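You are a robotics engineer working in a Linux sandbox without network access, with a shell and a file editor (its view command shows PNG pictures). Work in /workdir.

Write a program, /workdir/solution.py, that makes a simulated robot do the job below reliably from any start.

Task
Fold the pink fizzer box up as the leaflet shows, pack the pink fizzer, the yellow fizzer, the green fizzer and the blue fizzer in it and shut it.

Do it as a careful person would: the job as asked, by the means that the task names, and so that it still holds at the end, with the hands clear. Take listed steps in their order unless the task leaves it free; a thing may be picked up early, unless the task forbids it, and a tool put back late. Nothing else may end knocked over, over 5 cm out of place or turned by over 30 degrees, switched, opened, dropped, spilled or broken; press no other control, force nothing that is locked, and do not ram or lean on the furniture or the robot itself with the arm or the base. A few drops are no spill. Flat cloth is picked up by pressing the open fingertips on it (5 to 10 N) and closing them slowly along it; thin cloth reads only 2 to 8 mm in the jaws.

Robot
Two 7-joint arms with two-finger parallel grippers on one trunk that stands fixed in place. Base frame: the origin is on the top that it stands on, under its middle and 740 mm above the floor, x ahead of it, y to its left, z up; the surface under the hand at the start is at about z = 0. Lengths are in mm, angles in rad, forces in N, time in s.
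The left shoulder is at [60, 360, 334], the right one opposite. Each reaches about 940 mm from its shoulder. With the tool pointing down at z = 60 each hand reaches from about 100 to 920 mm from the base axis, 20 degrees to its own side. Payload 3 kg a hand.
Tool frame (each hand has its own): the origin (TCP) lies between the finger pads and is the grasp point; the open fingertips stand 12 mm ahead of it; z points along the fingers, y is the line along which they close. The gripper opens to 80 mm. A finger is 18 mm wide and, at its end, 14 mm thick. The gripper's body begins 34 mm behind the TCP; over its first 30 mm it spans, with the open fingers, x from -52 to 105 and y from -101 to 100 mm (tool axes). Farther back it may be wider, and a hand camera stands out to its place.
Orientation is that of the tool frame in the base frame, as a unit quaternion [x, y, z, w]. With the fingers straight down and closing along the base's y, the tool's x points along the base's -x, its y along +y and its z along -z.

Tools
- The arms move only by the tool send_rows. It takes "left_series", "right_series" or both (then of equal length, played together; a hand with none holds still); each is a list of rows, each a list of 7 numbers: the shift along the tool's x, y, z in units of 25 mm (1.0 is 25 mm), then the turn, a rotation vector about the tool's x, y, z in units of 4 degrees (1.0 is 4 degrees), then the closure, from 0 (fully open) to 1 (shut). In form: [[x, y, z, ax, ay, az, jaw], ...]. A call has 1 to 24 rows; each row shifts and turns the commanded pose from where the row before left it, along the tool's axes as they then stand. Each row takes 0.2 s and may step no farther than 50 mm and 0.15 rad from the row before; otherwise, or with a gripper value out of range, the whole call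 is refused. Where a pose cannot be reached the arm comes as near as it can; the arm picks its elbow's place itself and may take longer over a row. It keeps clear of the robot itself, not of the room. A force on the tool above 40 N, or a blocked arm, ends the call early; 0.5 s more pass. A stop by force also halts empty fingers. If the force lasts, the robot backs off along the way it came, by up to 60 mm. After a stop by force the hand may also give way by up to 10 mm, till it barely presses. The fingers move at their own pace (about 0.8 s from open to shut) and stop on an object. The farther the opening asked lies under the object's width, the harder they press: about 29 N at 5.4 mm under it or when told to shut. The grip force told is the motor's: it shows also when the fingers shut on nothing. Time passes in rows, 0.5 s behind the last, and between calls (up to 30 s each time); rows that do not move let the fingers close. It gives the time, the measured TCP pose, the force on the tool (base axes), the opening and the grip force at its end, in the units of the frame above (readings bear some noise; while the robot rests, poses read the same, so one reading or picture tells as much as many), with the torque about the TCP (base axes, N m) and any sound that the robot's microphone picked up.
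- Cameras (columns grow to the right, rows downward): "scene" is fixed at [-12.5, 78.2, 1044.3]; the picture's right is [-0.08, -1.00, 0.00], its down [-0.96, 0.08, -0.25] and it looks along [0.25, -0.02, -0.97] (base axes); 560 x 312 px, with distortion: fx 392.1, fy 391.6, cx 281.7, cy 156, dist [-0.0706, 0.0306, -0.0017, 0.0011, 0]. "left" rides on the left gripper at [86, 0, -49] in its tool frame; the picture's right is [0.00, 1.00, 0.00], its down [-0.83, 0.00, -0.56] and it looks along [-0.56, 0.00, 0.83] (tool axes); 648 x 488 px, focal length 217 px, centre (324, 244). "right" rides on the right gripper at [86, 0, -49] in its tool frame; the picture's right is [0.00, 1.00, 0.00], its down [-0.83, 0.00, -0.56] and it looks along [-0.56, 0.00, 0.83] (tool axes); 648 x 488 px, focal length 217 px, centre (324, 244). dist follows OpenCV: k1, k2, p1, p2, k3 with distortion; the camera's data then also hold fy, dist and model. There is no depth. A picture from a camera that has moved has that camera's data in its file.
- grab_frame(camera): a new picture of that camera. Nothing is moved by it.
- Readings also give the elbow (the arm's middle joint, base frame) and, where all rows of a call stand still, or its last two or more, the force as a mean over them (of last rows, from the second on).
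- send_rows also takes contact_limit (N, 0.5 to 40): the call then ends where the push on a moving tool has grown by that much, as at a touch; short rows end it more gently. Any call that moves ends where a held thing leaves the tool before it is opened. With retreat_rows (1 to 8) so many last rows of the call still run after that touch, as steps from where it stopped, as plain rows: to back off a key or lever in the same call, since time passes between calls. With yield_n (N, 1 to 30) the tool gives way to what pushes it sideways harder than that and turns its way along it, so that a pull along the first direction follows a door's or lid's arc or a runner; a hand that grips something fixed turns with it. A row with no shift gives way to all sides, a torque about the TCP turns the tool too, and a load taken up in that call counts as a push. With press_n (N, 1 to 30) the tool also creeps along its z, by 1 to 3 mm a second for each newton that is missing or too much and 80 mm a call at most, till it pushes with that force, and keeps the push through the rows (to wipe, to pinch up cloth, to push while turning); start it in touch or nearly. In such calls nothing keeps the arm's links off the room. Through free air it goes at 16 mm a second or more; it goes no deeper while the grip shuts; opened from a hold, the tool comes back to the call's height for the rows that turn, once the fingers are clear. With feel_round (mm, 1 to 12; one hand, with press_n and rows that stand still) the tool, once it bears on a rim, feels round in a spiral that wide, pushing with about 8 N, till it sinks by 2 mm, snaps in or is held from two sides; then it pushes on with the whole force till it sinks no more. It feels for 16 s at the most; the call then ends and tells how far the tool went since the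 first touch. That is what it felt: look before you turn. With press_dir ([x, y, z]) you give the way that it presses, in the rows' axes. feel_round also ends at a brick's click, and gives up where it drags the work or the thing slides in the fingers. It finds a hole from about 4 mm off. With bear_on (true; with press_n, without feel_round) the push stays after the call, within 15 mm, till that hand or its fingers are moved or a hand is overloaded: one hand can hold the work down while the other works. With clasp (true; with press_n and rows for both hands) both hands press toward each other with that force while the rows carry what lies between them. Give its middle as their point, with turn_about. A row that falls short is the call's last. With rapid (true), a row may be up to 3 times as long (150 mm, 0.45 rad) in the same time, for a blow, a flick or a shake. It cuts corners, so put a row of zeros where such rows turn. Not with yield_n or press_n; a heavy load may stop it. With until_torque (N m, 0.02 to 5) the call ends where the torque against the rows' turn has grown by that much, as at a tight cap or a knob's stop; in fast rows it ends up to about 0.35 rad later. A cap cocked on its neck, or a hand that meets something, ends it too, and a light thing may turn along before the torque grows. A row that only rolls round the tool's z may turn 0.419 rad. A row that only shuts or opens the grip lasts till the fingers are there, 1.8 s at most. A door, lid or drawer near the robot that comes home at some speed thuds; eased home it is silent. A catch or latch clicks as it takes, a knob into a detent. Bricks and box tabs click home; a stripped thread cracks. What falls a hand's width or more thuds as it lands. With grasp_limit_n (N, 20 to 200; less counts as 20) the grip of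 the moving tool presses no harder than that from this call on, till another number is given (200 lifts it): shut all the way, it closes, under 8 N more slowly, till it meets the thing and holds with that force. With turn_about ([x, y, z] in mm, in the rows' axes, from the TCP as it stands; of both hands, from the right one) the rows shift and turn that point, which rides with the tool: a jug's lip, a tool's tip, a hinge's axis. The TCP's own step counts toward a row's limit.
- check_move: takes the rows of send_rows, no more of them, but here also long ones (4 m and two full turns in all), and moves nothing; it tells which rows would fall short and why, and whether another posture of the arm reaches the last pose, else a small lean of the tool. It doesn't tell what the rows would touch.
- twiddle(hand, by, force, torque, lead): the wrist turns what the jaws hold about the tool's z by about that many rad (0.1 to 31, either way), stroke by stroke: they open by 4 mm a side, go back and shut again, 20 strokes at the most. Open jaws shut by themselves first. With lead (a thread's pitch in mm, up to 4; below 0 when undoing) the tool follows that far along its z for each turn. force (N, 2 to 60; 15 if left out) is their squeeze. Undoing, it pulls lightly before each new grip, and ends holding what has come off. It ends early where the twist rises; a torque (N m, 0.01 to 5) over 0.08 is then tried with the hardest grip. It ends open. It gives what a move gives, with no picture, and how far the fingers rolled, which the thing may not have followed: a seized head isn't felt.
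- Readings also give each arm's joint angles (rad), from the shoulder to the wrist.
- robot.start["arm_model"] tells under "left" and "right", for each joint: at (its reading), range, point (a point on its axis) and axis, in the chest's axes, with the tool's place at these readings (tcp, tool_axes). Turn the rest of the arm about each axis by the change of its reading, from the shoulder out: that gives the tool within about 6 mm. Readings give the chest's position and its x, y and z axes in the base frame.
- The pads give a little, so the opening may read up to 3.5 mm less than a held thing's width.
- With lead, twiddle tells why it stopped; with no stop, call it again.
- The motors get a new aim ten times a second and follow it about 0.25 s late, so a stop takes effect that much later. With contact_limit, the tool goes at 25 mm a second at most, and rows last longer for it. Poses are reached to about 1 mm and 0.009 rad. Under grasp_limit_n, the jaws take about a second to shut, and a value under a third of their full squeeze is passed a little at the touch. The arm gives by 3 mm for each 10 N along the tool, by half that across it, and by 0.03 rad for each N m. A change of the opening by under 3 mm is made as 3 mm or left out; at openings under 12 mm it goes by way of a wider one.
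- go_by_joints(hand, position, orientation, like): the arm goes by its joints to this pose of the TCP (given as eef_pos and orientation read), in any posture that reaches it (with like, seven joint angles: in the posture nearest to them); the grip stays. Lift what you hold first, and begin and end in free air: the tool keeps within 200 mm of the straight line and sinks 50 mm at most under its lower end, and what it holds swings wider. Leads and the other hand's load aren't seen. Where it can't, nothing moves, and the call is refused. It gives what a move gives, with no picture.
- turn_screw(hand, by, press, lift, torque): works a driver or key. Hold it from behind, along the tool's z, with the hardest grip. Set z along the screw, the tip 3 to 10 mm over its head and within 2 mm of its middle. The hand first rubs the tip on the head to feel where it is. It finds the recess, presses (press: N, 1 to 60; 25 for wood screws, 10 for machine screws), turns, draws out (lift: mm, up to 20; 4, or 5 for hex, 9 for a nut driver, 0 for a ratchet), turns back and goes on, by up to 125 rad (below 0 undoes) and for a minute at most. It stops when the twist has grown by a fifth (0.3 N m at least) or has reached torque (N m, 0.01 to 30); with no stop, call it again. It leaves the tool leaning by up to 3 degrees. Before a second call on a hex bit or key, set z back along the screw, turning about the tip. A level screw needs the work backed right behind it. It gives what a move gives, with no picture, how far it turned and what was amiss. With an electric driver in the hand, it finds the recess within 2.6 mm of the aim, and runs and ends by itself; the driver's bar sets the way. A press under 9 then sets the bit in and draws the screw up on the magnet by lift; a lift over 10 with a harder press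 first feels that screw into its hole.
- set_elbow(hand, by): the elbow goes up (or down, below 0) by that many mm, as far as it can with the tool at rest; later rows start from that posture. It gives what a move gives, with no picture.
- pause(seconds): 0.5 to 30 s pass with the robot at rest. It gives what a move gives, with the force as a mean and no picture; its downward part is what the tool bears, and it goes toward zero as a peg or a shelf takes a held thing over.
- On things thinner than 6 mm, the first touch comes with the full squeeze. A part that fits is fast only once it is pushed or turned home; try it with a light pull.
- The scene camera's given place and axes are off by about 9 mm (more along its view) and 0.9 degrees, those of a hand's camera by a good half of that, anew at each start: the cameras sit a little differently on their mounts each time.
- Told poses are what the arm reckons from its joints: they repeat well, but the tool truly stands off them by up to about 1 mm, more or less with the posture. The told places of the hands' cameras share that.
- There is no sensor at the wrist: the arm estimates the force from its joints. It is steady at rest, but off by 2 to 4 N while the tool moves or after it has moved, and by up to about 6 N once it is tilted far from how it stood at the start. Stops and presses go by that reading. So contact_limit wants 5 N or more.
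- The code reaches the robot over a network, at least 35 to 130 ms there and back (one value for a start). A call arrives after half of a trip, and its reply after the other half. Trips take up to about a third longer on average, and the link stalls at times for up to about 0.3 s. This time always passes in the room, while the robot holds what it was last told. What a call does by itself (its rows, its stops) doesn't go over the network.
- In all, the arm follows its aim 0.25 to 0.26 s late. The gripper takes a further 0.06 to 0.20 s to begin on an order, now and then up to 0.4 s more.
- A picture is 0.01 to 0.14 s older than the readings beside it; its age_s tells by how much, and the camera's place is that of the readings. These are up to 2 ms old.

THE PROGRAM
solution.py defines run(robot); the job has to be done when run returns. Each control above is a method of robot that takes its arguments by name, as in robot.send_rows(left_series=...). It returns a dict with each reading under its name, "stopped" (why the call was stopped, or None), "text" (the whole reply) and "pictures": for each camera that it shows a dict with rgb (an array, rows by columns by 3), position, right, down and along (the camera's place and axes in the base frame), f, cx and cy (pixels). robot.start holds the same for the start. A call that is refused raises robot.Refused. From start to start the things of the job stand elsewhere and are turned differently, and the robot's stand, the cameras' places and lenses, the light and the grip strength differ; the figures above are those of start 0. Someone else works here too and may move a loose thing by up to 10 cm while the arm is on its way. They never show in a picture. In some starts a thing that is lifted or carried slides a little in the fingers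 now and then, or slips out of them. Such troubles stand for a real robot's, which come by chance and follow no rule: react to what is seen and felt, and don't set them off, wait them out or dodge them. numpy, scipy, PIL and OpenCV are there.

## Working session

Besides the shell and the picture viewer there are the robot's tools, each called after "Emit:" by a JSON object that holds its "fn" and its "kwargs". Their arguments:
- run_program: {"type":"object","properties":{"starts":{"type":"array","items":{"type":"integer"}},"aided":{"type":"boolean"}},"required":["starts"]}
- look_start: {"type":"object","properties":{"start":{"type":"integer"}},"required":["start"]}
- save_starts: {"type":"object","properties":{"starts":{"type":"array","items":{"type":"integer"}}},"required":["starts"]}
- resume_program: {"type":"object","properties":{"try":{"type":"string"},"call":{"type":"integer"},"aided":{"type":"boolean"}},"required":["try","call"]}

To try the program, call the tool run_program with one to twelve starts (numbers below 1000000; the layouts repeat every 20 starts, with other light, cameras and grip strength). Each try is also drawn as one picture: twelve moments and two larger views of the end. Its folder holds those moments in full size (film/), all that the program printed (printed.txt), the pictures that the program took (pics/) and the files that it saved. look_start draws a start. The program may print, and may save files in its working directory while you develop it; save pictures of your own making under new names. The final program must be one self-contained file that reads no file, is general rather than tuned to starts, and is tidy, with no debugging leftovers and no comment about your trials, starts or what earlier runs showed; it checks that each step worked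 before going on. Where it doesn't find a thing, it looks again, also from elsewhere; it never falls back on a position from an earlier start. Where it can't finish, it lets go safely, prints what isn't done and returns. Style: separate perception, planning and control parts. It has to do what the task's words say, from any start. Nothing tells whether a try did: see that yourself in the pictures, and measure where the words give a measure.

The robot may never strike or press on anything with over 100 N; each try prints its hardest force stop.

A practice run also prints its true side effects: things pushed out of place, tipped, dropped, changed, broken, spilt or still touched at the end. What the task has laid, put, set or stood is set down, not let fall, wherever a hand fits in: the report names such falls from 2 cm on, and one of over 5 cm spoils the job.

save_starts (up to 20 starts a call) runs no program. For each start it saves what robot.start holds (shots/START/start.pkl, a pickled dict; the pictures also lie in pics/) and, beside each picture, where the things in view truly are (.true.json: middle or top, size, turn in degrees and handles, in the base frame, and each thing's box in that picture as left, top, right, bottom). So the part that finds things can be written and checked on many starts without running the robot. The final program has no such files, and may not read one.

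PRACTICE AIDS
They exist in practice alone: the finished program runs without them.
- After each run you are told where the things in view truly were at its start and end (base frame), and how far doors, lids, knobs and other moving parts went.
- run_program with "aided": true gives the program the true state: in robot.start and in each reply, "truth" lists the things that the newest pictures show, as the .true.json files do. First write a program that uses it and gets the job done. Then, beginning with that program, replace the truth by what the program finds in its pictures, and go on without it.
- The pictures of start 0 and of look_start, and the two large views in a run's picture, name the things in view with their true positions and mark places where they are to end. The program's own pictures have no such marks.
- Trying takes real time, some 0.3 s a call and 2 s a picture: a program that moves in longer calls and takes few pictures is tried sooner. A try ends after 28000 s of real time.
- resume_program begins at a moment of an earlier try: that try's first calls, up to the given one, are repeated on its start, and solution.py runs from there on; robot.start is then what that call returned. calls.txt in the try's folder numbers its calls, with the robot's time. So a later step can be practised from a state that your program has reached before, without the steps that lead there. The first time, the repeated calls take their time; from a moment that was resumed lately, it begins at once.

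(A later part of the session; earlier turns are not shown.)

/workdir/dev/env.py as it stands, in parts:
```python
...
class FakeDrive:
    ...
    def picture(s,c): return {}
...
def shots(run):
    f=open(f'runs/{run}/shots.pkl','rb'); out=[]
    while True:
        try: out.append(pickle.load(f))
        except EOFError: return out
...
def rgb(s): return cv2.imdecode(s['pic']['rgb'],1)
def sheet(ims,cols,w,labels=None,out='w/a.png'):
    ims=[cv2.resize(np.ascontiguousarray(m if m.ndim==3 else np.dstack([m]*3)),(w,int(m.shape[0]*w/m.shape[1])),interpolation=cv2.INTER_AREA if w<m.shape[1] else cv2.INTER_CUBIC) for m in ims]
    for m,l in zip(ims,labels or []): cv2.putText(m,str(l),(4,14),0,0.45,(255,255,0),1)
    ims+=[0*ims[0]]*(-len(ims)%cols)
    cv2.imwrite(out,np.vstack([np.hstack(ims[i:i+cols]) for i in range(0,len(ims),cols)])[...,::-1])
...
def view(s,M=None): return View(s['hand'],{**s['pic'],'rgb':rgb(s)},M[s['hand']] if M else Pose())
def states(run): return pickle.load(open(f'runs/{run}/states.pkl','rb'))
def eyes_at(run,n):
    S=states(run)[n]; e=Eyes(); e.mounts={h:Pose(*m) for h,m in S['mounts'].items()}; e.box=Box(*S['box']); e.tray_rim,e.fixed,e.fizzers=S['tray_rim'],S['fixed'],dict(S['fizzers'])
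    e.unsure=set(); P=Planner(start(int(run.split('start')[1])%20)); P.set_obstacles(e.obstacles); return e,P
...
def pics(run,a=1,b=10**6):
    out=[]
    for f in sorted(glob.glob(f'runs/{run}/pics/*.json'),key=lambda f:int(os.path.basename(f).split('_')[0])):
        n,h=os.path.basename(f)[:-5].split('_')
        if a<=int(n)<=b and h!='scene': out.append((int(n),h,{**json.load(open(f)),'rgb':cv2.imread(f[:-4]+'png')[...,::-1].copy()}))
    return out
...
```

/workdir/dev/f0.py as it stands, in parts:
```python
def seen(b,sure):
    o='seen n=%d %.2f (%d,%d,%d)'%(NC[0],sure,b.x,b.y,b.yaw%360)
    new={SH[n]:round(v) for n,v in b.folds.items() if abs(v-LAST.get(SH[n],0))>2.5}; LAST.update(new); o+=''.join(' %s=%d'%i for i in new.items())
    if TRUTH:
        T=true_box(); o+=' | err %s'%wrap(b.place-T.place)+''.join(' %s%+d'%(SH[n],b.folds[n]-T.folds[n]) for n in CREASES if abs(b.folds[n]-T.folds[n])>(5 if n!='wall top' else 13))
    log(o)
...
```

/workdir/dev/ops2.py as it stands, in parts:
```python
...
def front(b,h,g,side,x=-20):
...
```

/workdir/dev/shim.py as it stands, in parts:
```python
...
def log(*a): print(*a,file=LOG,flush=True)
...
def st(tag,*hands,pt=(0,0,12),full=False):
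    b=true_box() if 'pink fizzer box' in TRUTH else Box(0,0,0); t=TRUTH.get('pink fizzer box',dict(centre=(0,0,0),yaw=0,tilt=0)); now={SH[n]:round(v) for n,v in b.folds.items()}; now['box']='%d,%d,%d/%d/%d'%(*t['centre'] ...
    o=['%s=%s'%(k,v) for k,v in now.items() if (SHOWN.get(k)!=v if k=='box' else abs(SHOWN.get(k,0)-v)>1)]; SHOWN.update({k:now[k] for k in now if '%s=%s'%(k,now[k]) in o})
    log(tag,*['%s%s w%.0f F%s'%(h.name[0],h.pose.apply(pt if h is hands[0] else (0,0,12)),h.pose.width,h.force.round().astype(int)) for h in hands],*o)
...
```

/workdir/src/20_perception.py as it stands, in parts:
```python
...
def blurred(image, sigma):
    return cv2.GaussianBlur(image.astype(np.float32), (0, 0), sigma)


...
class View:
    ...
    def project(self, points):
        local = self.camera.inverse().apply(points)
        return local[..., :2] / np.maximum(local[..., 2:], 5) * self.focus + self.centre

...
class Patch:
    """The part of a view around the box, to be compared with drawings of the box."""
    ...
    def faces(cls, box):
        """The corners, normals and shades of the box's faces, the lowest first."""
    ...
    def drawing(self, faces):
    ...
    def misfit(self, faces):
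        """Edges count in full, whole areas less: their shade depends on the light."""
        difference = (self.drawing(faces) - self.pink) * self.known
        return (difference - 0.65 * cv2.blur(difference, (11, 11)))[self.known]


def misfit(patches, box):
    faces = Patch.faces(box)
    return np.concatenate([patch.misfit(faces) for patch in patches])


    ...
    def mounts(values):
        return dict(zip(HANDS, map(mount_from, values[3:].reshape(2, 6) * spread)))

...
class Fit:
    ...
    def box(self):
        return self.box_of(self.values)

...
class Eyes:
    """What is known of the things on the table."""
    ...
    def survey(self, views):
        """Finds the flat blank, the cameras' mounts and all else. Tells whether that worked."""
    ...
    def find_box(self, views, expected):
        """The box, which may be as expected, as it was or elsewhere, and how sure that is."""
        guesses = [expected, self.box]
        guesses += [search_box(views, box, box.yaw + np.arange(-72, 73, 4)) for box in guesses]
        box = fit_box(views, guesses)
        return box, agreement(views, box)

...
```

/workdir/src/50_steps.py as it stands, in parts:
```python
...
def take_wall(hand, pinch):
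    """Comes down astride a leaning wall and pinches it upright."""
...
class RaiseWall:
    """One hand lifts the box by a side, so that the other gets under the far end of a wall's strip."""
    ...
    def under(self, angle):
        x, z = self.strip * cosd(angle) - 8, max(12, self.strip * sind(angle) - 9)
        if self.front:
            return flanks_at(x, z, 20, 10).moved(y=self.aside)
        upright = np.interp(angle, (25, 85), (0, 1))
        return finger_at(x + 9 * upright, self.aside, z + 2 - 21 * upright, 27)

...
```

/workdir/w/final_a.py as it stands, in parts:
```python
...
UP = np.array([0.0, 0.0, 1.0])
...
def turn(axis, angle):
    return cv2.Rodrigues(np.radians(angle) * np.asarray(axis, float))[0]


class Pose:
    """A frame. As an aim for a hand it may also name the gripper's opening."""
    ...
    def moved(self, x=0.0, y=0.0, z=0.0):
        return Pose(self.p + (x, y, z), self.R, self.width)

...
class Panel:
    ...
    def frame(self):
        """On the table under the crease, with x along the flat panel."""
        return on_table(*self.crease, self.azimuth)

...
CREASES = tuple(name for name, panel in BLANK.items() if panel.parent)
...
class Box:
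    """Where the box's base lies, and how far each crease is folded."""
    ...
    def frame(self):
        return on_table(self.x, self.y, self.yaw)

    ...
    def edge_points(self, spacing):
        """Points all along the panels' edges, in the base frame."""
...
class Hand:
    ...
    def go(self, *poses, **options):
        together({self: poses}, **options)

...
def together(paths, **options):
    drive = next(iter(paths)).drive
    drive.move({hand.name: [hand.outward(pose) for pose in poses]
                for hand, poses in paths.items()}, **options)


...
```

```bash
cd /workdir && for f in runs/10[89]_*/log.txt runs/11[45]_*/log.txt; do grep -m1 -A6 "== raising the back" $f | grep "lifted\|raised" | tr '\n' ' ' | sed "s/^/$(echo $f | cut -d/ -f2 | sed s/start//) /; s/\.0//g; s/r\[[^]]*\] w[0-9]* //; s/box=.*//; s/  */ /g"; echo; done | grep raised; cat dev/f0.py | head -3; sed -n 490,502p runs/116_start141/calls.txt
```

```text
108_60 lifted [314, -60, 54] [310, -390, 44] raised F[1 0 0] l[ 0.2 10. 16.4] w3 F[0 0 1] bw=80 lid=23 
108_61 lifted [350, -94, 55] [310, -422, 45] raised F[ 1 -1 0] l[-0.2 10.4 16.1] w3 F[-1 0 0] bw=90 lid=9 RBe=90 
108_68 lifted [344, -51, 55] [353, -381, 47] raised F[ 1 -1 2] l[ 0.3 10.2 16.7] w3 F[ 2 -3 -1] bw=90 lid=9 
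108_69 lifted [326, -59, 55] [388, -384, 45] raised F[2 1 0] l[-0.1 9.9 16.4] w3 F[0 0 1] bw=84 lid=17 
108_70 lifted [337, -69, 54] [360, -399, 44] raised F[5 0 2] l[ 0.8 10.4 16.1] w3 F[-1 0 0] bw=84 lid=17 LBe=89 
108_72 lifted [318, -70, 55] [349, -399, 46] raised F[ 1 1 -1] l[ 0. 10.3 16.1] w3 F[1 0 0] bw=84 lid=17 LBe=89 
108_75 lifted [322, 5, 55] [408, -313, 45] raised F[ 1 0 -1] l[ 0.6 10.5 15.7] w3 F[2 0 0] bw=86 lid=14 fl=63 LBe=89 
108_76 lifted [327, -55, 54] [337, -385, 44] raised F[-1 -1 0] l[ 0. 10.4 15.9] w3 F[-3 1 -1] bw=82 lid=21 
108_77 lifted [346, -69, 54] [335, -399, 44] raised F[ 0 0 -1] l[ 0.1 10.9 16.4] w3 F[3 1 3] bw=81 lid=22 
108_79 lifted [334, -72, 54] [319, -401, 44] raised F[-1 2 -2] l[ 0.3 10.8 16.2] w3 F[1 2 0] bw=81 lid=22 
109_82 lifted [336, -73, 54] [351, -403, 44] raised F[-1 2 0] l[-0.6 10.9 16.3] w3 F[0 1 0] bw=81 lid=23 
109_83 lifted [323, -40, 54] [327, -371, 44] raised F[3 0 1] l[ 0.4 10.2 15.9] w3 F[0 2 0] bw=85 lid=16 
109_85 lifted [305, -51, 29] [326, -381, 21] raised F[0 1 5] l[ 2.6 9.1 29. ] w3 F[ 0 7 28] bw=11 lid=96 fl=63 LBe=103 
109_86 lifted [316, -66, 55] [309, -397, 45] raised F[1 5 1] l[ 0.3 10.4 16.1] w3 F[0 0 0] bw=83 lid=20 LBe=89 
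109_87 lifted [330, -74, 54] [302, -403, 45] raised F[ 1 -1 -1] l[ 0.2 10.4 17.1] w3 F[-1 1 0] bw=85 lid=16 
109_91 lifted [344, 2, 54] [409, -322, 45] raised F[3 0 1] l[ 0.1 9.9 16.3] w3 F[ 0 1 -2] bw=84 lid=18 fl=63 
109_93 lifted [318, -49, 55] [337, -379, 45] raised F[ 2 -1 1] l[ 0.5 10.6 16.5] w3 F[2 1 0] bw=81 lid=22 
109_94 lifted [333, -64, 54] [380, -392, 44] raised F[-3 0 -2] l[ 0.2 10.2 17.1] w3 F[1 2 2] bw=83 lid=18 
109_95 lifted [368, 26, 54] [427, -299, 44] raised F[ 1 -2 1] l[ 0.3 10.2 16.5] w3 F[-1 2 -1] bw=84 lid=19 fl=62 LBe=89 
114_100 lifted [329, -59, 54] [323, -390, 44] raised F[ 4 -2 1] l[ 0.3 10.4 16.6] w3 F[-1 0 1] bw=82 lid=21 
114_101 lifted [311, -50, 54] [323, -380, 45] raised F[1 0 1] l[-0.3 11. 16.2] w3 F[-1 0 3] bw=82 lid=21 
114_104 lifted [331, -48, 55] [391, -372, 45] raised F[ 1 0 -1] l[-0.2 10.1 16.9] w3 F[ 2 0 -1] bw=85 lid=16 
114_106 lifted [315, -46, 55] [314, -376, 45] raised F[3 1 1] l[-0.3 10.5 16.5] w3 F[-2 0 -1] bw=82 lid=21 
114_110 lifted [336, -60, 55] [346, -391, 45] raised F[1 0 0] l[ 0.7 10.7 16.1] w3 F[ 0 1 -1] bw=83 lid=18 LBe=89 
114_111 lifted [340, -73, 54] [348, -403, 44] raised F[3 1 1] l[-0.3 10.6 16.6] w3 F[0 0 0] bw=84 lid=17 
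114_113 lifted [339, -60, 55] [352, -390, 45] raised F[3 0 0] l[ 0. 11.4 16.5] w3 F[ 0 0 -1] bw=84 lid=18 
114_115 lifted [336, -57, 55] [346, -388, 44] raised F[ 4 -1 -1] l[-0.3 11. 16.1] w3 F[0 0 0] bw=85 lid=14 
114_117 lifted [308, -62, 54] [316, -393, 44] raised F[ 1 2 -1] l[-0.3 10.5 16.1] w3 F[-1 -1 2] bw=83 lid=18 
114_118 lifted [296, -45, 55] [360, -370, 44] raised F[ 2 -1 2] l[ 0.2 9.7 16.3] w3 F[-1 1 0] bw=82 lid=19 
114_119 lifted [351, -24, 54] [321, -353, 44] raised F[ 3 -2 -2] l[-0.2 10.3 16.4] w2 F[0 1 1] bw=84 lid=17 LBe=89 
115_122 lifted [344, -61, 43] [348, -391, 28] raised F[ 0 -1 2] l[-0. 10.2 17.6] w3 F[1 3 4] bw=64 lid=44 
115_123 lifted [330, -66, 54] [342, -397, 44] raised F[ 2 -2 -1] l[ 1. 10.7 16.4] w3 F[1 2 0] bw=81 lid=23 
115_125 lifted [337, -66, 54] [318, -396, 45] raised F[2 1 2] l[-0.2 10.4 16.4] w3 F[0 2 1] bw=83 lid=19 
115_127 lifted [350, -64, 54] [327, -394, 44] raised F[-1 2 0] l[-0.3 10.5 15.9] w3 F[-1 -1 0] bw=82 lid=21 LBe=89 
115_128 lifted [334, -63, 55] [346, -393, 45] raised F[3 2 0] l[ 0.4 10.4 16.3] w3 F[ 2 1 -1] bw=84 lid=17 LBe=89 
115_129 lifted [322, -40, 54] [376, -366, 44] raised F[2 0 2] l[-0.2 10. 16.7] w3 F[-1 0 -2] bw=83 lid=18 
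115_132 lifted [320, -60, 55] [351, -389, 46] raised F[0 0 2] l[ 0.3 10.5 16.1] w2 F[ 0 1 -2] bw=84 lid=16 LBe=89 
115_133 lifted [345, -53, 54] [349, -383, 44] raised F[2 0 1] l[-0.1 10.3 16.9] w3 F[ 1 -1 -1] bw=80 lid=24 
115_134 lifted [336, -63, 54] [349, -393, 45] raised F[4 3 3] l[ 0.4 10.6 16.6] w2 F[-2 1 -2] bw=82 lid=22 LBe=89 
115_135 lifted [323, -48, 55] [384, -372, 45] raised F[-1 2 -1] l[-0.2 10.1 16. ] w3 F[0 2 1] bw=85 lid=16 
115_136 lifted [332, -49, 53] [344, -379, 43] raised F[1 0 1] l[ 0.3 10.3 16.7] w3 F[1 2 0] bw=80 lid=23 
115_138 lifted [337, -53, 54] [354, -383, 44] raised F[0 0 3] l[-0.1 10.3 16.2] w3 F[0 1 2] bw=84 lid=16 LBe=89 
def seen(b,sure):
    o='seen n=%d %.2f (%d,%d,%d)'%(NC[0],sure,b.x,b.y,b.yaw%360)
    new={SH[n]:round(v) for n,v in b.folds.items() if abs(v-LAST.get(SH[n],0))>2.5}; LAST.update(new); o+=''.join(' %s=%d'%i for i in new.items())
490 972.8 s send_rows
491 974.9 s send_rows
492 976.8 s go_by_joints
493 978.8 s go_by_joints
494 978.9 s grab_frame
495 979.0 s grab_frame
496 983.4 s go_by_joints
497 985.1 s go_by_joints
498 987.1 s send_rows
499 987.2 s grab_frame
500 987.3 s grab_frame
501 988.9 s send_rows
502 990.3 s send_rows
```

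```bash
cd /workdir && cat > dev/t.py <<'EOF'
from env import *
run='116_start141'
P=pics(run); e=Eyes()
print(e.survey([e.view(h,p) for n,h,p in P[:8]]))
V=[e.view(h,p) for n,h,p in P[88:90]]
e.box=Box(331,-140,179,{n:90. for n in CREASES}|{'back wall':0,'lid':0,'lid flap':62})
e.box,s=e.find_box(V,e.box); print(e.box,s)
pickle.dump({495:dict(n=495,mounts={h:(m.p,m.R) for h,m in e.mounts.items()},box=(*e.box.place,e.box.folds),tray_rim=e.tray_rim,fixed=e.fixed.astype(np.float32),fizzers=dict(e.fizzers),set_down=set(),left=2,truth={})},open(f'runs/{run}/states.pkl','wb'))
EOF
python3 dev/t.py | cut -c1-200; cat > dev/f2.py <<'EOF'
def play(self, box, worker, holder):
    def pic(tag): worker.drive.picture('scene'); st(tag, worker, holder)
    take_wall(holder, self.pinch)
    pic('  pinched')
    ready = self.under(0).moved(x=self.run_up)
    together({holder: [self.pinch.moved(z=self.LIFT)], worker: [ready.moved(z=12)]}, step=12)
    pic('  up')
    log('  lifted', *[TRUTH.get('pink fizzer box ' + n, {}).get('centre') for n in ('inner wall', 'lid flap')])
    worker.go(ready, self.under(0), step=5)
    pic('  under')
    arc = [self.under(angle) for angle in np.linspace(np.degrees(34 / self.strip), self.end, 14)]
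    together({holder: [self.pinch], worker: arc[:1]}, step=4, contact_limit=18)
    pic('  lowered')
    for i in range(0,14,2):
        worker.go(*arc[i:i+2]); st('  arc', worker, holder)
    raise SystemError
RaiseWall.play=play
EOF
sed -i "s/worker.drive.picture('scene'); //" dev/f2.py; sh dev/rs f2 116_start141 495
```

```text
True
Box(x=np.float64(331.0376616387709), y=np.float64(-140.23554579296095), yaw=np.float64(179.11006489171174), folds={'front wall': np.float64(90.0), 'wall top': np.float64(90.0), 'inner wall': np.float6
```

Emit:
{"fn": "resume_program", "kwargs": {"try": "116_start141", "call": 495, "aided": true}}

```text
start 141: the program ran to its end; ended at 1008 s after 22 calls; force stops 0; side effects: fizzer box lid is still touched; fizzer box left side is still touched; picture: runs/117_start141/film.png
truly, at the start (base frame, mm): pink fizzer box middle [313.0, -117.0, 2.0], turned 25.0 degrees; pink fizzer middle [204.0, 296.0, 13.0], turned -60.0 degrees; pink fizzer box inside top [313.0, -116.0, 3.0], turned 25.0 degrees; yellow fizzer middle [242.0, 231.0, 13.0], turned -60.0 degrees; green fizzer middle [269.0, 335.0, 13.0], turned -60.0 degrees; blue fizzer middle [308.0, 269.0, 13.0], turned -60.0 degrees; fizzer box leaflet middle [572.0, 153.0, 133.0], turned -87.0 degrees; pink fizzer box right back ear middle [366.0, 13.0, 2.0], turned to 0.0 degrees (shut 90.0, open 0.0); pink fizzer box right side middle [407.0, -73.0, 2.0], turned to 0.0 degrees (shut 90.0, open 0.0); pink fizzer box right lid wing middle [316.0, 94.0, 2.0], turned to 0.0 degrees (shut 90.0, open 0.0); pink fizzer box right front ear middle [448.0, -161.0, 2.0], turned to -0.0 degrees (shut 90.0, open 0.0); pink fizzer box back wall middle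 [272.0, -31.0, 2.0], turned to -0.0 degrees (shut 90.0, open 0.0); pink fizzer box lid middle [233.0, 51.0, 2.0], turned to 0.0 degrees (shut 90.0, open 0.0); pink fizzer box lid flap middle [197.0, 129.0, 2.0], turned to 0.0 degrees (shut 90.0, open 0.0); pink fizzer box front wall middle [355.0, -204.0, 2.0], turned to -0.0 degrees (shut 90.0, open 0.0); pink fizzer box wall top middle [365.0, -226.0, 2.0], turned to -0.0 degrees (shut 90.0, open 0.0)
truly, at the end (base frame, mm): pink fizzer box middle [332.0, -140.0, 2.0], turned 179.0 degrees; pink fizzer middle [204.0, 296.0, 13.0], turned -60.0 degrees; pink fizzer box inside top [332.0, -142.0, 3.0], turned 179.0 degrees; yellow fizzer middle [242.0, 231.0, 13.0], turned -60.0 degrees; green fizzer middle [269.0, 335.0, 13.0], turned -60.0 degrees; blue fizzer middle [308.0, 269.0, 13.0], turned -60.0 degrees; pink fizzer box left side middle [413.0, -142.0, 24.0], turned to 89.8 degrees (shut 90.0, open 0.0); pink fizzer box left lid wing middle [408.0, -190.0, 111.0], turned to 90.5 degrees (shut 90.0, open 0.0); pink fizzer box left front ear middle [387.0, -70.0, 24.0], turned to 89.5 degrees (shut 90.0, open 0.0); pink fizzer box left back ear middle [388.0, -212.0, 23.0], turned to 88.9 degrees (shut 90.0, open 0.0); pink fizzer box inner wall middle [333.0, -73.0, 24.0], turned to 89.8 degrees (shut 90.0, open 0.0); pink fizzer box wall top middle [333.0, -69.0, 45.0], turned to 89.2 degrees (shut 90.0, open 0.0); pink fizzer box lid middle [331.0, -205.0, 111.0], turned to 21.9 degrees (shut 90.0, open 0.0); pink fizzer box front wall middle [333.0, -66.0, 24.0], turned to 89.3 degrees (shut 90.0, open 0.0); pink fizzer box lid flap middle [331.0, -173.0, 183.0], turned to 61.4 degrees (shut 90.0,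 open 0.0); pink fizzer box back wall middle [331.0, -218.0, 23.0], turned to 81.3 degrees (shut 90.0, open 0.0)
truly, parts that move: pink fizzer box right back ear turns from 90 (shut) to 0 (open) degrees: 0 at the start, -1.8 to 148.8 on the way, 87.8 at the end; pink fizzer box right side turns from 90 (shut) to 0 (open) degrees: 0 at the start, -0.1 to 135.7 on the way, 89.6 at the end; pink fizzer box right lid wing turns from 90 (shut) to 0 (open) degrees: 0 at the start, 0 to 152.1 on the way, 90.4 at the end; pink fizzer box right front ear turns from 90 (shut) to 0 (open) degrees: -0 at the start, -1.7 to 144.5 on the way, 89.5 at the end; pink fizzer box back wall turns from 90 (shut) to 0 (open) degrees: -0 at the start, -1.5 to 81.3 on the way, 81.3 at the end; pink fizzer box lid turns from 90 (shut) to 0 (open) degrees: 0 at the start, -0.1 to 24.2 on the way, 21.9 at the end; pink fizzer box lid flap turns from 90 (shut) to 0 (open) degrees: 0 at the start, 0 to 105.3 on the way, 61.4 at the end; pink fizzer box front wall turns from 90 (shut) to 0 (open) degrees: -0 at the start, -0.1 to 90.7 on the way, 89.3 at the end
```

```bash
cd /workdir && cat $(ls -d runs/* | tail -1)/log.txt | cut -c1-170; ls -d runs/* | tail -1
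```

```text
seen n=498 0.99 (331,-140,179) fw=88 wt=93 iw=90 fl=62 Rs=90 RFe=90 RBe=90 Rw=90 Ls=90 LFe=90 LBe=90 Lw=90 | err [ 1.4 -0.4  0. ] fl+62 Rs+90 Rw+90
== raising the back wall  ra la
   gap 211 l m0.86 room 39 r m0.37 room 74
   stayed [-0.5  1.1 -0.2] 0.94
  pinched r[225.9  91.7  79.2] w80 F[-1  3  1] l[ 0.3 10.5 16. ] w3 F[-2  3  1] fw=89 wt=89 iw=90 fl=61 RFe=90 RBe=88 Ls=90 LFe=90 LBe=89 Lw=91 box=332,-140,2/179/0
  up r[225.7  91.8  19.7] w80 F[-2  1  1] l[ 0.4 11.1 46.9] w3 F[-2  1  0] box=332,-140,32/179/1
  lifted [333.0, -73.0, 54.0] [328.0, -404.0, 44.0]
  under r[181.1  91.5   7.7] w80 F[3 3 0] l[ 0.9 12.4 46.5] w3 F[-2  5  0] bw=-2 fl=79 box=332,-138,31/179/1
  lowered r[177.3  91.4  20.4] w80 F[ 3  2 -1] l[ 1.2 11.7 16.4] w3 F[-3  5  0] bw=6 lid=7 fl=66 box=333,-139,2/179/0
  arc r[172.4  92.   39.9] w80 F[2 3 1] l[ 1.1 11.4 16.4] w3 F[-2  4  0] bw=10 lid=10 fl=63
  arc r[155.9  91.   75.6] w80 F[ 1 -1  1] l[ 0.6 10.8 16.4] w3 F[-1  3  0] bw=19 lid=15 box=332,-140,2/179/0
  arc r[133.4  91.6 104.2] w80 F[0 1 0] l[ 0.5 10.4 16.5] w3 F[0 3 0] bw=31 fl=61
  arc r[104.4  91.6 126.8] w80 F[2 2 4] l[ 0.5 10.9 16.2] w3 F[0 4 0] bw=39 lid=20
  arc r[ 69.6  91.6 139.9] w80 F[-1  2  0] l[ 0.5 10.4 16.5] w3 F[-1  3 -1] bw=49 lid=24
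  arc r[ 32.3  91.7 145.7] w80 F[-1  2  0] l[ 0.4 10.5 16.5] w3 F[-2  2  0] bw=64
  arc r[ -8.3  91.4 145.4] w80 F[-1  2  0] l[ 0.4 10.4 16.5] w3 F[-3  2  0] bw=81 lid=22
    step.play(box, *hands)
    ~~~~~~~~~^^^^^^^^^^^^^
  File "solution.py", line 2355, in play
    raise SystemError
SystemError

runs/117_start141
```

```bash
cd /workdir && cat > dev/f2.py <<'EOF'
def play(self, box, worker, holder):
    take_wall(holder, self.pinch)
    ready = self.under(0).moved(x=self.run_up)
    for lift in (31, 24, 18, 4, 11):
        together({holder: [self.pinch.moved(z=lift)], worker: [ready.moved(z=12)]}, step=12)
        worker.go(ready, self.under(0), step=5)
        TAG[0]='lift %d'%lift
        for h in (worker,holder): h.drive.picture(h.name)
        st('  under %d'%lift, worker, holder)
        log('  lifted', *[TRUTH.get('pink fizzer box ' + n, {}).get('centre') for n in ('inner wall', 'lid flap')])
        if lift!=11: worker.go(ready, step=5)
    arc = [self.under(angle) for angle in np.linspace(np.degrees(34 / self.strip), self.end, 14)]
    together({holder: [self.pinch], worker: arc[:1]}, step=4)
    st('  lowered', worker, holder)
    for i in range(0,14,2):
        worker.go(*arc[i:i+2]); st('  arc', worker, holder)
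    raise SystemError
RaiseWall.play=play
EOF
sh dev/rs f2 116_start141 495
```

```text
(no output)
```

Emit:
{"fn": "resume_program", "kwargs": {"try": "116_start141", "call": 495, "aided": true}}

```text
start 141: the program ran to its end; ended at 1036 s after 44 calls; force stops 0; side effects: fizzer box lid is still touched; fizzer box left side is still touched; picture: runs/118_start141/film.png
truly, at the start (base frame, mm): pink fizzer box middle [313.0, -117.0, 2.0], turned 25.0 degrees; pink fizzer middle [204.0, 296.0, 13.0], turned -60.0 degrees; pink fizzer box inside top [313.0, -116.0, 3.0], turned 25.0 degrees; yellow fizzer middle [242.0, 231.0, 13.0], turned -60.0 degrees; green fizzer middle [269.0, 335.0, 13.0], turned -60.0 degrees; blue fizzer middle [308.0, 269.0, 13.0], turned -60.0 degrees; fizzer box leaflet middle [572.0, 153.0, 133.0], turned -87.0 degrees; pink fizzer box right back ear middle [366.0, 13.0, 2.0], turned to 0.0 degrees (shut 90.0, open 0.0); pink fizzer box right side middle [407.0, -73.0, 2.0], turned to 0.0 degrees (shut 90.0, open 0.0); pink fizzer box right lid wing middle [316.0, 94.0, 2.0], turned to 0.0 degrees (shut 90.0, open 0.0); pink fizzer box right front ear middle [448.0, -161.0, 2.0], turned to -0.0 degrees (shut 90.0, open 0.0); pink fizzer box back wall middle [272.0, -31.0, 2.0], turned to -0.0 degrees (shut 90.0, open 0.0); pink fizzer box lid middle [233.0, 51.0, 2.0], turned to 0.0 degrees (shut 90.0, open 0.0); pink fizzer box lid flap middle [197.0, 129.0, 2.0], turned to 0.0 degrees (shut 90.0, open 0.0); pink fizzer box front wall middle [355.0, -204.0, 2.0], turned to -0.0 degrees (shut 90.0, open 0.0); pink fizzer box wall top middle [365.0, -226.0, 2.0], turned to -0.0 degrees (shut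 90.0, open 0.0)
truly, at the end (base frame, mm): pink fizzer box middle [331.0, -140.0, 2.0], turned 179.0 degrees; pink fizzer middle [204.0, 296.0, 13.0], turned -60.0 degrees; pink fizzer box inside top [331.0, -141.0, 3.0], turned 179.0 degrees; yellow fizzer middle [242.0, 231.0, 13.0], turned -60.0 degrees; green fizzer middle [269.0, 335.0, 13.0], turned -60.0 degrees; blue fizzer middle [308.0, 269.0, 13.0], turned -60.0 degrees; pink fizzer box left side middle [413.0, -141.0, 23.0], turned to 89.6 degrees (shut 90.0, open 0.0); pink fizzer box left lid wing middle [407.0, -207.0, 87.0], turned to 90.5 degrees (shut 90.0, open 0.0); pink fizzer box left back ear middle [387.0, -212.0, 23.0], turned to 88.6 degrees (shut 90.0, open 0.0); pink fizzer box lid flap middle [330.0, -177.0, 155.0], turned to 61.5 degrees (shut 90.0, open 0.0); pink fizzer box inner wall middle [332.0, -72.0, 24.0], turned to 89.8 degrees (shut 90.0, open 0.0); pink fizzer box wall top middle [332.0, -69.0, 45.0], turned to 89.2 degrees (shut 90.0, open 0.0); pink fizzer box front wall middle [332.0, -65.0, 23.0], turned to 89.3 degrees (shut 90.0, open 0.0); pink fizzer box lid middle [329.0, -221.0, 91.0], turned to 76.9 degrees (shut 90.0, open 0.0); pink fizzer box back wall middle [329.0, -231.0, 14.0], turned to 36.3 degrees (shut 90.0, open 0.0); pink fizzer box right back ear middle [272.0, -210.0, 23.0], turned to 87.7 degrees (shut 90.0, open 0.0)
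truly, parts that move: pink fizzer box right back ear turns from 90 (shut) to 0 (open) degrees: 0 at the start, 0 to 87.8 on the way, 87.7 at the end; pink fizzer box right side turns from 90 (shut) to 0 (open) degrees: 0 at the start, 0 to 89.6 on the way, 89.6 at the end; pink fizzer box right lid wing turns from 90 (shut) to 0 (open) degrees: 0 at the start, 0 to 90.4 on the way, 90.4 at the end; pink fizzer box right front ear turns from 90 (shut) to 0 (open) degrees: -0 at the start, -0 to -0 on the way, -0 at the end; pink fizzer box back wall turns from 90 (shut) to 0 (open) degrees: -0 at the start, -1.9 to 36.3 on the way, 36.3 at the end; pink fizzer box lid turns from 90 (shut) to 0 (open) degrees: 0 at the start, -0.3 to 76.9 on the way, 76.9 at the end; pink fizzer box lid flap turns from 90 (shut) to 0 (open) degrees: 0 at the start, 0 to 79.5 on the way, 61.5 at the end; pink fizzer box front wall turns from 90 (shut) to 0 (open) degrees: -0 at the start, -0 to 89.3 on the way, 89.3 at the end
```

```bash
cd /workdir && cat $(ls -d runs/* | tail -1)/log.txt | cut -c1-170 | head -n -5; ls -d runs/* | tail -1
```

```text
seen n=498 0.99 (330,-140,179) fw=88 wt=93 iw=90 fl=62 Rs=90 RFe=90 RBe=90 Rw=90 Ls=90 LFe=90 LBe=90 Lw=90 | err [ 0.6 -0.6  0.1] fl+62 Rs+90 Rw+90
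== raising the back wall  ra la
   gap 209 l m0.87 room 39 r m0.38 room 74
   stayed [-1.2  1.5  0.1] 0.94
  under 31 r[180.9  91.5   7.6] w80 F[2 3 0] l[ 1.2 11.8 46.9] w3 F[-1  3 -1] fw=89 wt=89 iw=90 bw=-2 fl=80 Rs=90 RFe=90 RBe=88 Rw=90 Ls=90 LFe=90 LBe=89 Lw=91 box=332,-1
  lifted [333.0, -72.0, 53.0] [328.0, -397.0, 42.0]
  under 24 r[182.1  91.5   7.5] w80 F[6 0 0] l[ 1.1 13.5 39.4] w3 F[-2  8  0] fl=68 box=332,-137,24/179/1
  lifted [333.0, -70.0, 47.0] [327.0, -399.0, 35.0]
  under 18 r[183.7  91.6   7.9] w80 F[9 0 0] l[ 1.7 15.1 32.9] w3 F[-1  9  0] box=332,-135,18/179/1
  lifted [333.0, -68.0, 40.0] [327.0, -397.0, 29.0]
  under 4 r[183.2  91.5   7.7] w80 F[9 0 1] l[ 1.7 15.5 18.5] w3 F[-1 11  0] bw=1 lid=4 fl=64 box=332,-134,3/179/1
  lifted [334.0, -68.0, 26.0] [327.0, -396.0, 28.0]
  under 11 r[183.9  91.6   7.6] w80 F[10  2  0] l[ 1.5 14.9 25.8] w3 F[-1 11  0] lid=2 fl=66 box=332,-135,10/179/1
  lifted [333.0, -68.0, 33.0] [327.0, -397.0, 28.0]
  lowered r[180.8  91.4  21.2] w80 F[13  2  1] l[ 2.4 15.5 17. ] w3 F[-2 15  4] lid=8 box=333,-135,2/179/1
  arc r[176.1  91.7  41.6] w80 F[12  2  3] l[ 2.5 15.4 16.9] w3 F[ 0 15  5] bw=3 lid=15
  arc r[156.1  91.3  75.3] w80 F[4 1 1] l[ 1.1 11.3 16.4] w3 F[-1  5  0] bw=15 lid=20 fl=62 box=332,-139,2/179/0
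  arc r[133.5  91.9 104. ] w80 F[ 1  2 -1] l[ 0.7 10.6 16.3] w3 F[-1  2  0] bw=18 lid=32 box=331,-140,2/179/0
  arc r[103.8  90.9 125.5] w80 F[1 2 0] l[ 0.4 10.4 16.2] w3 F[-2  1  1] bw=20 lid=44
  arc r[ 69.5  91.1 139.7] w80 F[0 1 0] l[ 0.5 10.6 16.1] w3 F[-2  1  0] bw=29 lid=50
  arc r[ 32.6  91.4 145.1] w80 F[2 4 1] l[ 0.5 10.5 16.1] w3 F[-2  1  0] bw=34 lid=62
  arc r[ -8.4  91.8 145. ] w80 F[2 2 1] l[ 0.4 10.6 16.1] w3 F[-2  1  0] bw=36 lid=77
    step.play(box, *hands)
runs/118_start141
```

```bash
cd /workdir && cat > dev/t.py <<'EOF'
from env import *
run='118_start141'; e,P=eyes_at(run,498)
S=[s for s in shots(run) if s['tag'].startswith('lift')]
H=np.arange(0,43,3); ims=[]
for s in S:
    v=view(s,e.mounts); cam=v.camera; v.camera=cam.moved(z=-25); p=Patch(v,[e.box],2.0); c=[]
    for h in H:
        v.camera=cam.moved(z=-h); c.append(np.square(misfit([p],e.box)).sum())
    print(s['tag'],s['hand'],H[np.argmin(c)],np.round(c).astype(int))
    v.camera=cam.moved(z=-31); im=rgb(s).copy()
    for q in v.project(e.box.edge_points(3)): cv2.circle(im,tuple(int(x) for x in q.clip(-99,999)),1,(0,255,0),-1)
    ims.append(im)
sheet([ims[i] for i in (0,2,4,1,3,5)],3,520,[S[i]['tag'] for i in (0,2,4,1,3,5)])
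EOF
python3 dev/t.py
```

```text
lift 31 right 18 [175 168 161 155 142 110  96 122 120 113 116 131 151 169 182]
lift 31 left 30 [150 146 135 125 114  91  75  50  33  17  11  15  27  41  54]
lift 24 right 18 [179 172 163 153 137 103  84 109 131 162 186 199 210 219 226]
lift 24 left 21 [118 105  94  76  54  37  22  14  17  28  41  52  59  67  74]
lift 18 right 15 [166 156 144 124  88  68  82 130 194 218 230 239 250 260 272]
lift 18 left 15 [83 66 46 32 21 17 22 37 48 55 65 69 75 78 82]
lift 4 right 12 [131 124 110  82  56  60  85 132 182 203 214 222 234 247 257]
lift 4 left 0 [13 14 22 26 35 41 47 52 56 60 63 65 68 72 75]
lift 11 right 15 [153 144 128 100  69  66  92 145 201 222 234 243 255 266 278]
lift 11 left 9 [39 26 19 17 25 38 49 54 63 71 73 77 80 84 89]
```

View /workdir/w/a.png

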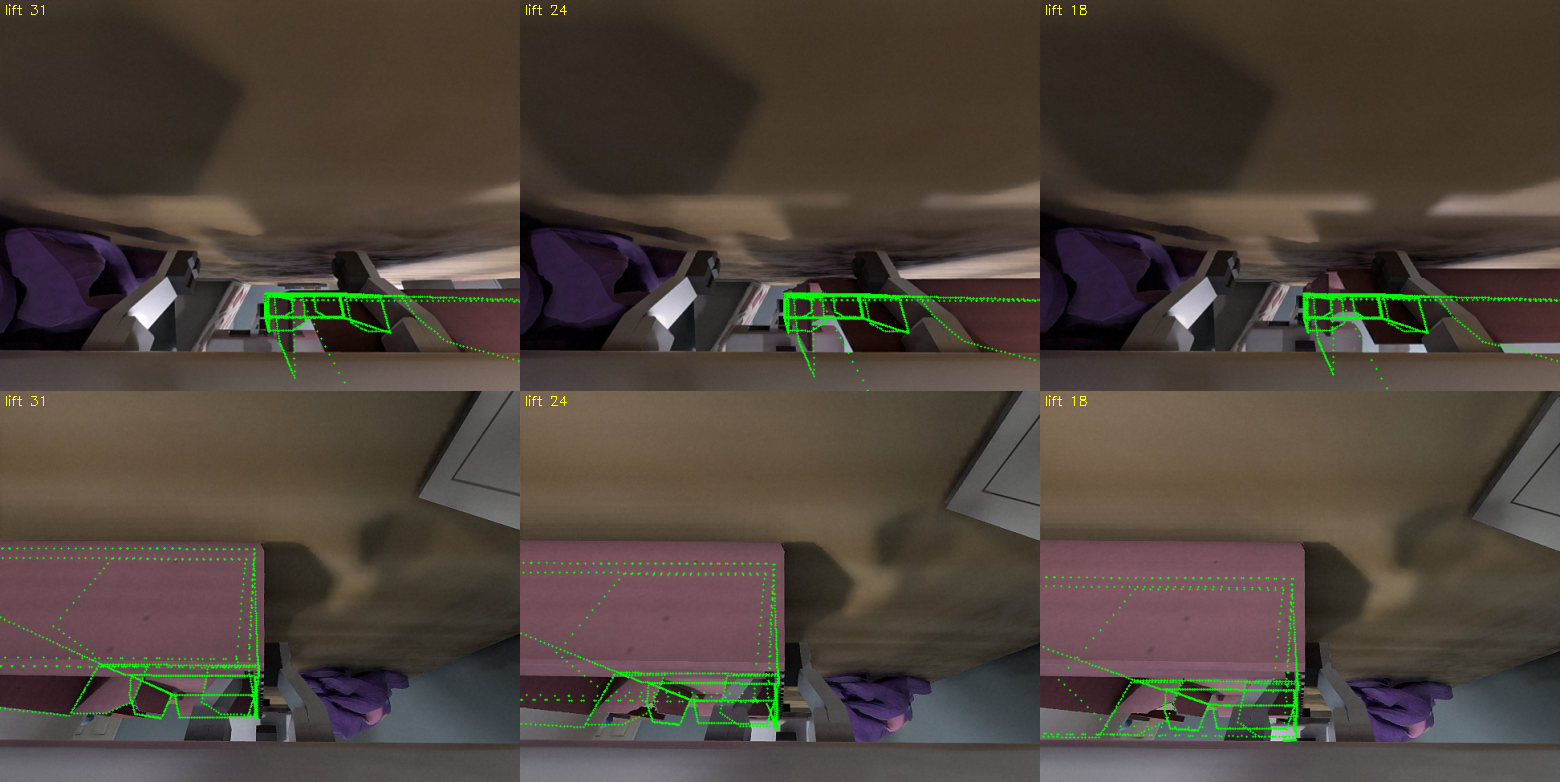

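```bash
cd /workdir && python3 - <<'EOF'
import glob,re
for f in sorted(glob.glob('runs/10[89]_*/log.txt')+glob.glob('runs/11[45]_*/log.txt')):
    L=open(f).read()
    for m in re.finditer(r'== raising the front.*\n((?:(?!seen|==).*\n)*)(seen.*)',L):
        z=re.search(r'lifted \[[^]]*, ([\d.]+)\] (?:\[[^]]*, ([\d.]+)\])?',m[1]); r=re.search(r'raised .*(F\[[^]]*\] fw=\d+ \S+ \S+)',m[1])
        print(f.split('/')[1].replace('start',''),z and z.groups(),r and r[1],re.findall('TROUBLE.*',m[1]),end=' | ')
EOF
echo; grep -h "TROUBLE" runs/10[89]_*/log.txt runs/11[45]_*/log.txt | sed 's/[0-9]\+/N/g; s/left\|right/X/g; s/pink\|yellow\|green\|blue/C/g' | sort | uniq -c | sort -rn
```

```text
108_60 ('20.0', '2.0') F[ 0 -1  0] fw=68 wt=7 iw=6 [] | 108_61 ('20.0', '2.0') F[-1 -2  1] fw=69 wt=7 iw=6 [] | 108_68 ('20.0', '2.0') F[-1 -2  2] fw=68 wt=7 iw=6 [] | 108_69 ('19.0', '2.0') F[ 1 -1  0] fw=68 wt=7 iw=6 [] | 108_70 ('20.0', '2.0') F[-1 -3  1] fw=69 wt=7 iw=6 [] | 108_72 ('19.0', '2.0') F[ 0 -3  0] fw=69 wt=8 iw=6 [] | 108_75 ('20.0', '2.0') F[ 1 -1  0] fw=70 wt=7 iw=6 [] | 108_76 ('19.0', '2.0') F[ 1 -2 -1] fw=68 wt=8 iw=6 [] | 108_77 ('19.0', '2.0') F[ 0 -1  0] fw=68 wt=8 iw=6 [] | 108_79 ('20.0', '2.0') F[ 2 -3  1] fw=67 wt=8 iw=6 [] | 109_82 ('19.0', '2.0') F[0 1 0] fw=68 wt=8 iw=6 [] | 109_83 ('19.0', '2.0') F[ 0 -3  1] fw=70 wt=8 iw=6 [] | 109_85 ('19.0', '2.0') F[ 1 -1  1] fw=70 wt=8 iw=6 [] | 109_86 ('20.0', '2.0') F[ 2 -1  0] fw=68 wt=8 iw=6 [] | 109_87 ('19.0', '2.0') F[ 1 -1  0] fw=70 wt=7 iw=6 [] | 109_89 ('19.0', '2.0') F[ 0 -2  0] fw=69 wt=7 iw=6 [] | 109_91 ('19.0', '2.0') F[ 1 -2  1] fw=68 wt=8 iw=6 [] | 109_93 ('19.0', '2.0') F[ 1 -3  1] fw=68 wt=7 iw=6 [] | 109_94 ('19.0', '2.0') F[2 1 0] fw=69 wt=7 iw=6 [] | 109_95 ('20.0', '2.0') F[-1 -2  0] fw=68 wt=8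 iw=6 [] | 114_100 ('19.0', '2.0') F[-2  2  2] fw=70 wt=7 iw=6 [] | 114_101 ('20.0', '2.0') F[-1 -2  1] fw=69 wt=7 iw=6 [] | 114_104 ('20.0', '2.0') F[-1 -1  0] fw=70 wt=7 iw=6 [] | 114_105 ('20.0', '2.0') F[ 0 -1  1] fw=70 wt=7 iw=6 [] | 114_106 ('19.0', '2.0') F[ 0 -2  2] fw=68 wt=7 iw=6 [] | 114_110 ('20.0', '2.0') F[0 0 0] fw=67 wt=7 iw=6 [] | 114_111 ('19.0', '2.0') F[ 2 -4 -1] fw=69 wt=7 iw=6 [] | 114_113 ('20.0', '2.0') F[-1 -3 -1] fw=68 wt=7 iw=6 [] | 114_115 ('19.0', '2.0') F[ 0 -3  1] fw=70 wt=7 iw=6 [] | 114_117 ('19.0', '2.0') F[ 2 -2  2] fw=68 wt=8 iw=6 [] | 114_118 ('13.0', '2.0') None ['TROUBLE the box has slid in the fingers'] | 114_118 ('20.0', '2.0') F[ 1 -2  3] fw=68 wt=8 iw=6 [] | 114_119 ('19.0', '2.0') F[-3 -5  0] fw=69 wt=8 iw=6 [] | 115_122 ('19.0', '2.0') F[ 1 -2  1] fw=68 wt=7 iw=6 [] | 115_123 ('20.0', '2.0') F[ 0 -2  0] fw=67 wt=8 iw=6 [] | 115_125 ('20.0', '2.0') F[-3 -2  1] fw=67 wt=8 iw=6 [] | 115_127 ('19.0', '2.0') F[ 1 -1  1] fw=68 wt=7 iw=6 [] | 115_128 ('19.0', '2.0') F[ 0 -3 -2] fw=70 wt=7 iw=6 [] | 115_129 ('20.0', '2.0') F[-1 -2  1] fw=69 wt=7 iw=6 [] | 115_132 ('20.0', '2.0') F[-1 -2  1] fw=68 wt=7 iw=6 [] | 115_133 ('20.0', '2.0') F[ 0 -3  0] fw=69 wt=8 iw=6 [] | 115_134 ('20.0', '2.0') F[-1 -5  3] fw=69 wt=7 iw=6 [] | 115_135 ('19.0', '2.0') F[1 0 1] fw=68 wt=8 iw=6 [] | 115_136 ('19.0', '2.0') F[0 0 2] fw=69 wt=8 iw=6 [] | 115_138 ('19.0', '2.0') F[ 1 -1  2] fw=70 wt=7 iw=6 [] | 
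     24    TROUBLE the C fizzer is no longer where it was
     15    TROUBLE X hand out of reach, approached as far as the arm can: ro
     12    TROUBLE stopped in row N (X hand): the force on the tool passed 
      7    TROUBLE stopped in row N (X hand): the held thing X the tool;
      4    TROUBLE stopped in row N (X hand): the force on the tool passed i
      3    TROUBLE the C fizzer is not in the fingers
      2    TROUBLE the fingers did not get down beside the C fizzer
      2    TROUBLE X hand out of reach, approached as far as the arm can: r
      1    TROUBLE the pad slid over the X side
      1    TROUBLE the pad slid over the X lid wing
      1    TROUBLE the box has slid in the fingers
      1    TROUBLE the X side slipped off the pad
      1    TROUBLE the C fizzer did not get to the box's floor
      1    TROUBLE stopped in row N (X hand): the force on the tool changed
      1    TROUBLE stopped in row N (X hand): the arm was blocked (hand on s
```

```bash
cd /workdir && cat > dev/t.py <<'EOF'
from env import *
run='118_start141'; e,P=eyes_at(run,498)
S=[s for s in shots(run) if s['tag'].startswith('lift') and s['hand']=='left']
V=[view(s,e.mounts) for s in S]
M=[(blurred(v.pink,2)>0.14)&(v.other==0) for v in V]
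iou=lambda a,b:(a&b).sum()/(a|b).sum()
print([(s['tag'],'%.3f'%iou(m,M[3])) for s,m in zip(S,M)])
v=V[0]; cam=v.camera.moved(z=-31); v.camera=cam; p=Patch(v,[e.box],0.1)
r=S[0]['reading']; tcp=np.array(r['left_eef_pos'])-31*UP
def dr(T):
    v.camera=T@cam; return (p.drawing(Patch.faces(e.box))>0.5)&p.known
a=dr(Pose())
about=lambda ax,an:Pose(tcp)@Pose(R=turn(ax,an))@Pose(-tcp)
print('down',['%.3f'%iou(a,dr(Pose((0,0,z)))) for z in (1,2,4,6,10,20)])
print('roll',['%.3f'%iou(a,dr(about(e.box.frame.R[:,1],-z))) for z in (1,2,4,8)])
print('pitch',['%.3f'%iou(a,dr(about(e.box.frame.R[:,0],z))) for z in (0.5,1,2,4,8)])
sheet([np.uint8(np.dstack([M[0],M[3],M[3]])*255),np.uint8(np.dstack([M[2],M[3],M[3]])*255)],2,600)
EOF
python3 dev/t.py; grep -h "== raising the back" runs/10[89]_*/log.txt runs/11[45]_*/log.txt | sort | uniq -c
```

```text
[('lift 31', '0.959'), ('lift 24', '0.963'), ('lift 18', '0.968'), ('lift 4', '1.000'), ('lift 11', '0.979')]
down ['0.987', '0.975', '0.946', '0.917', '0.866', '0.751']
roll ['0.983', '0.956', '0.905', '0.802']
pitch ['0.996', '0.992', '0.981', '0.951', '0.940']
     49 == raising the back wall  ra la
```

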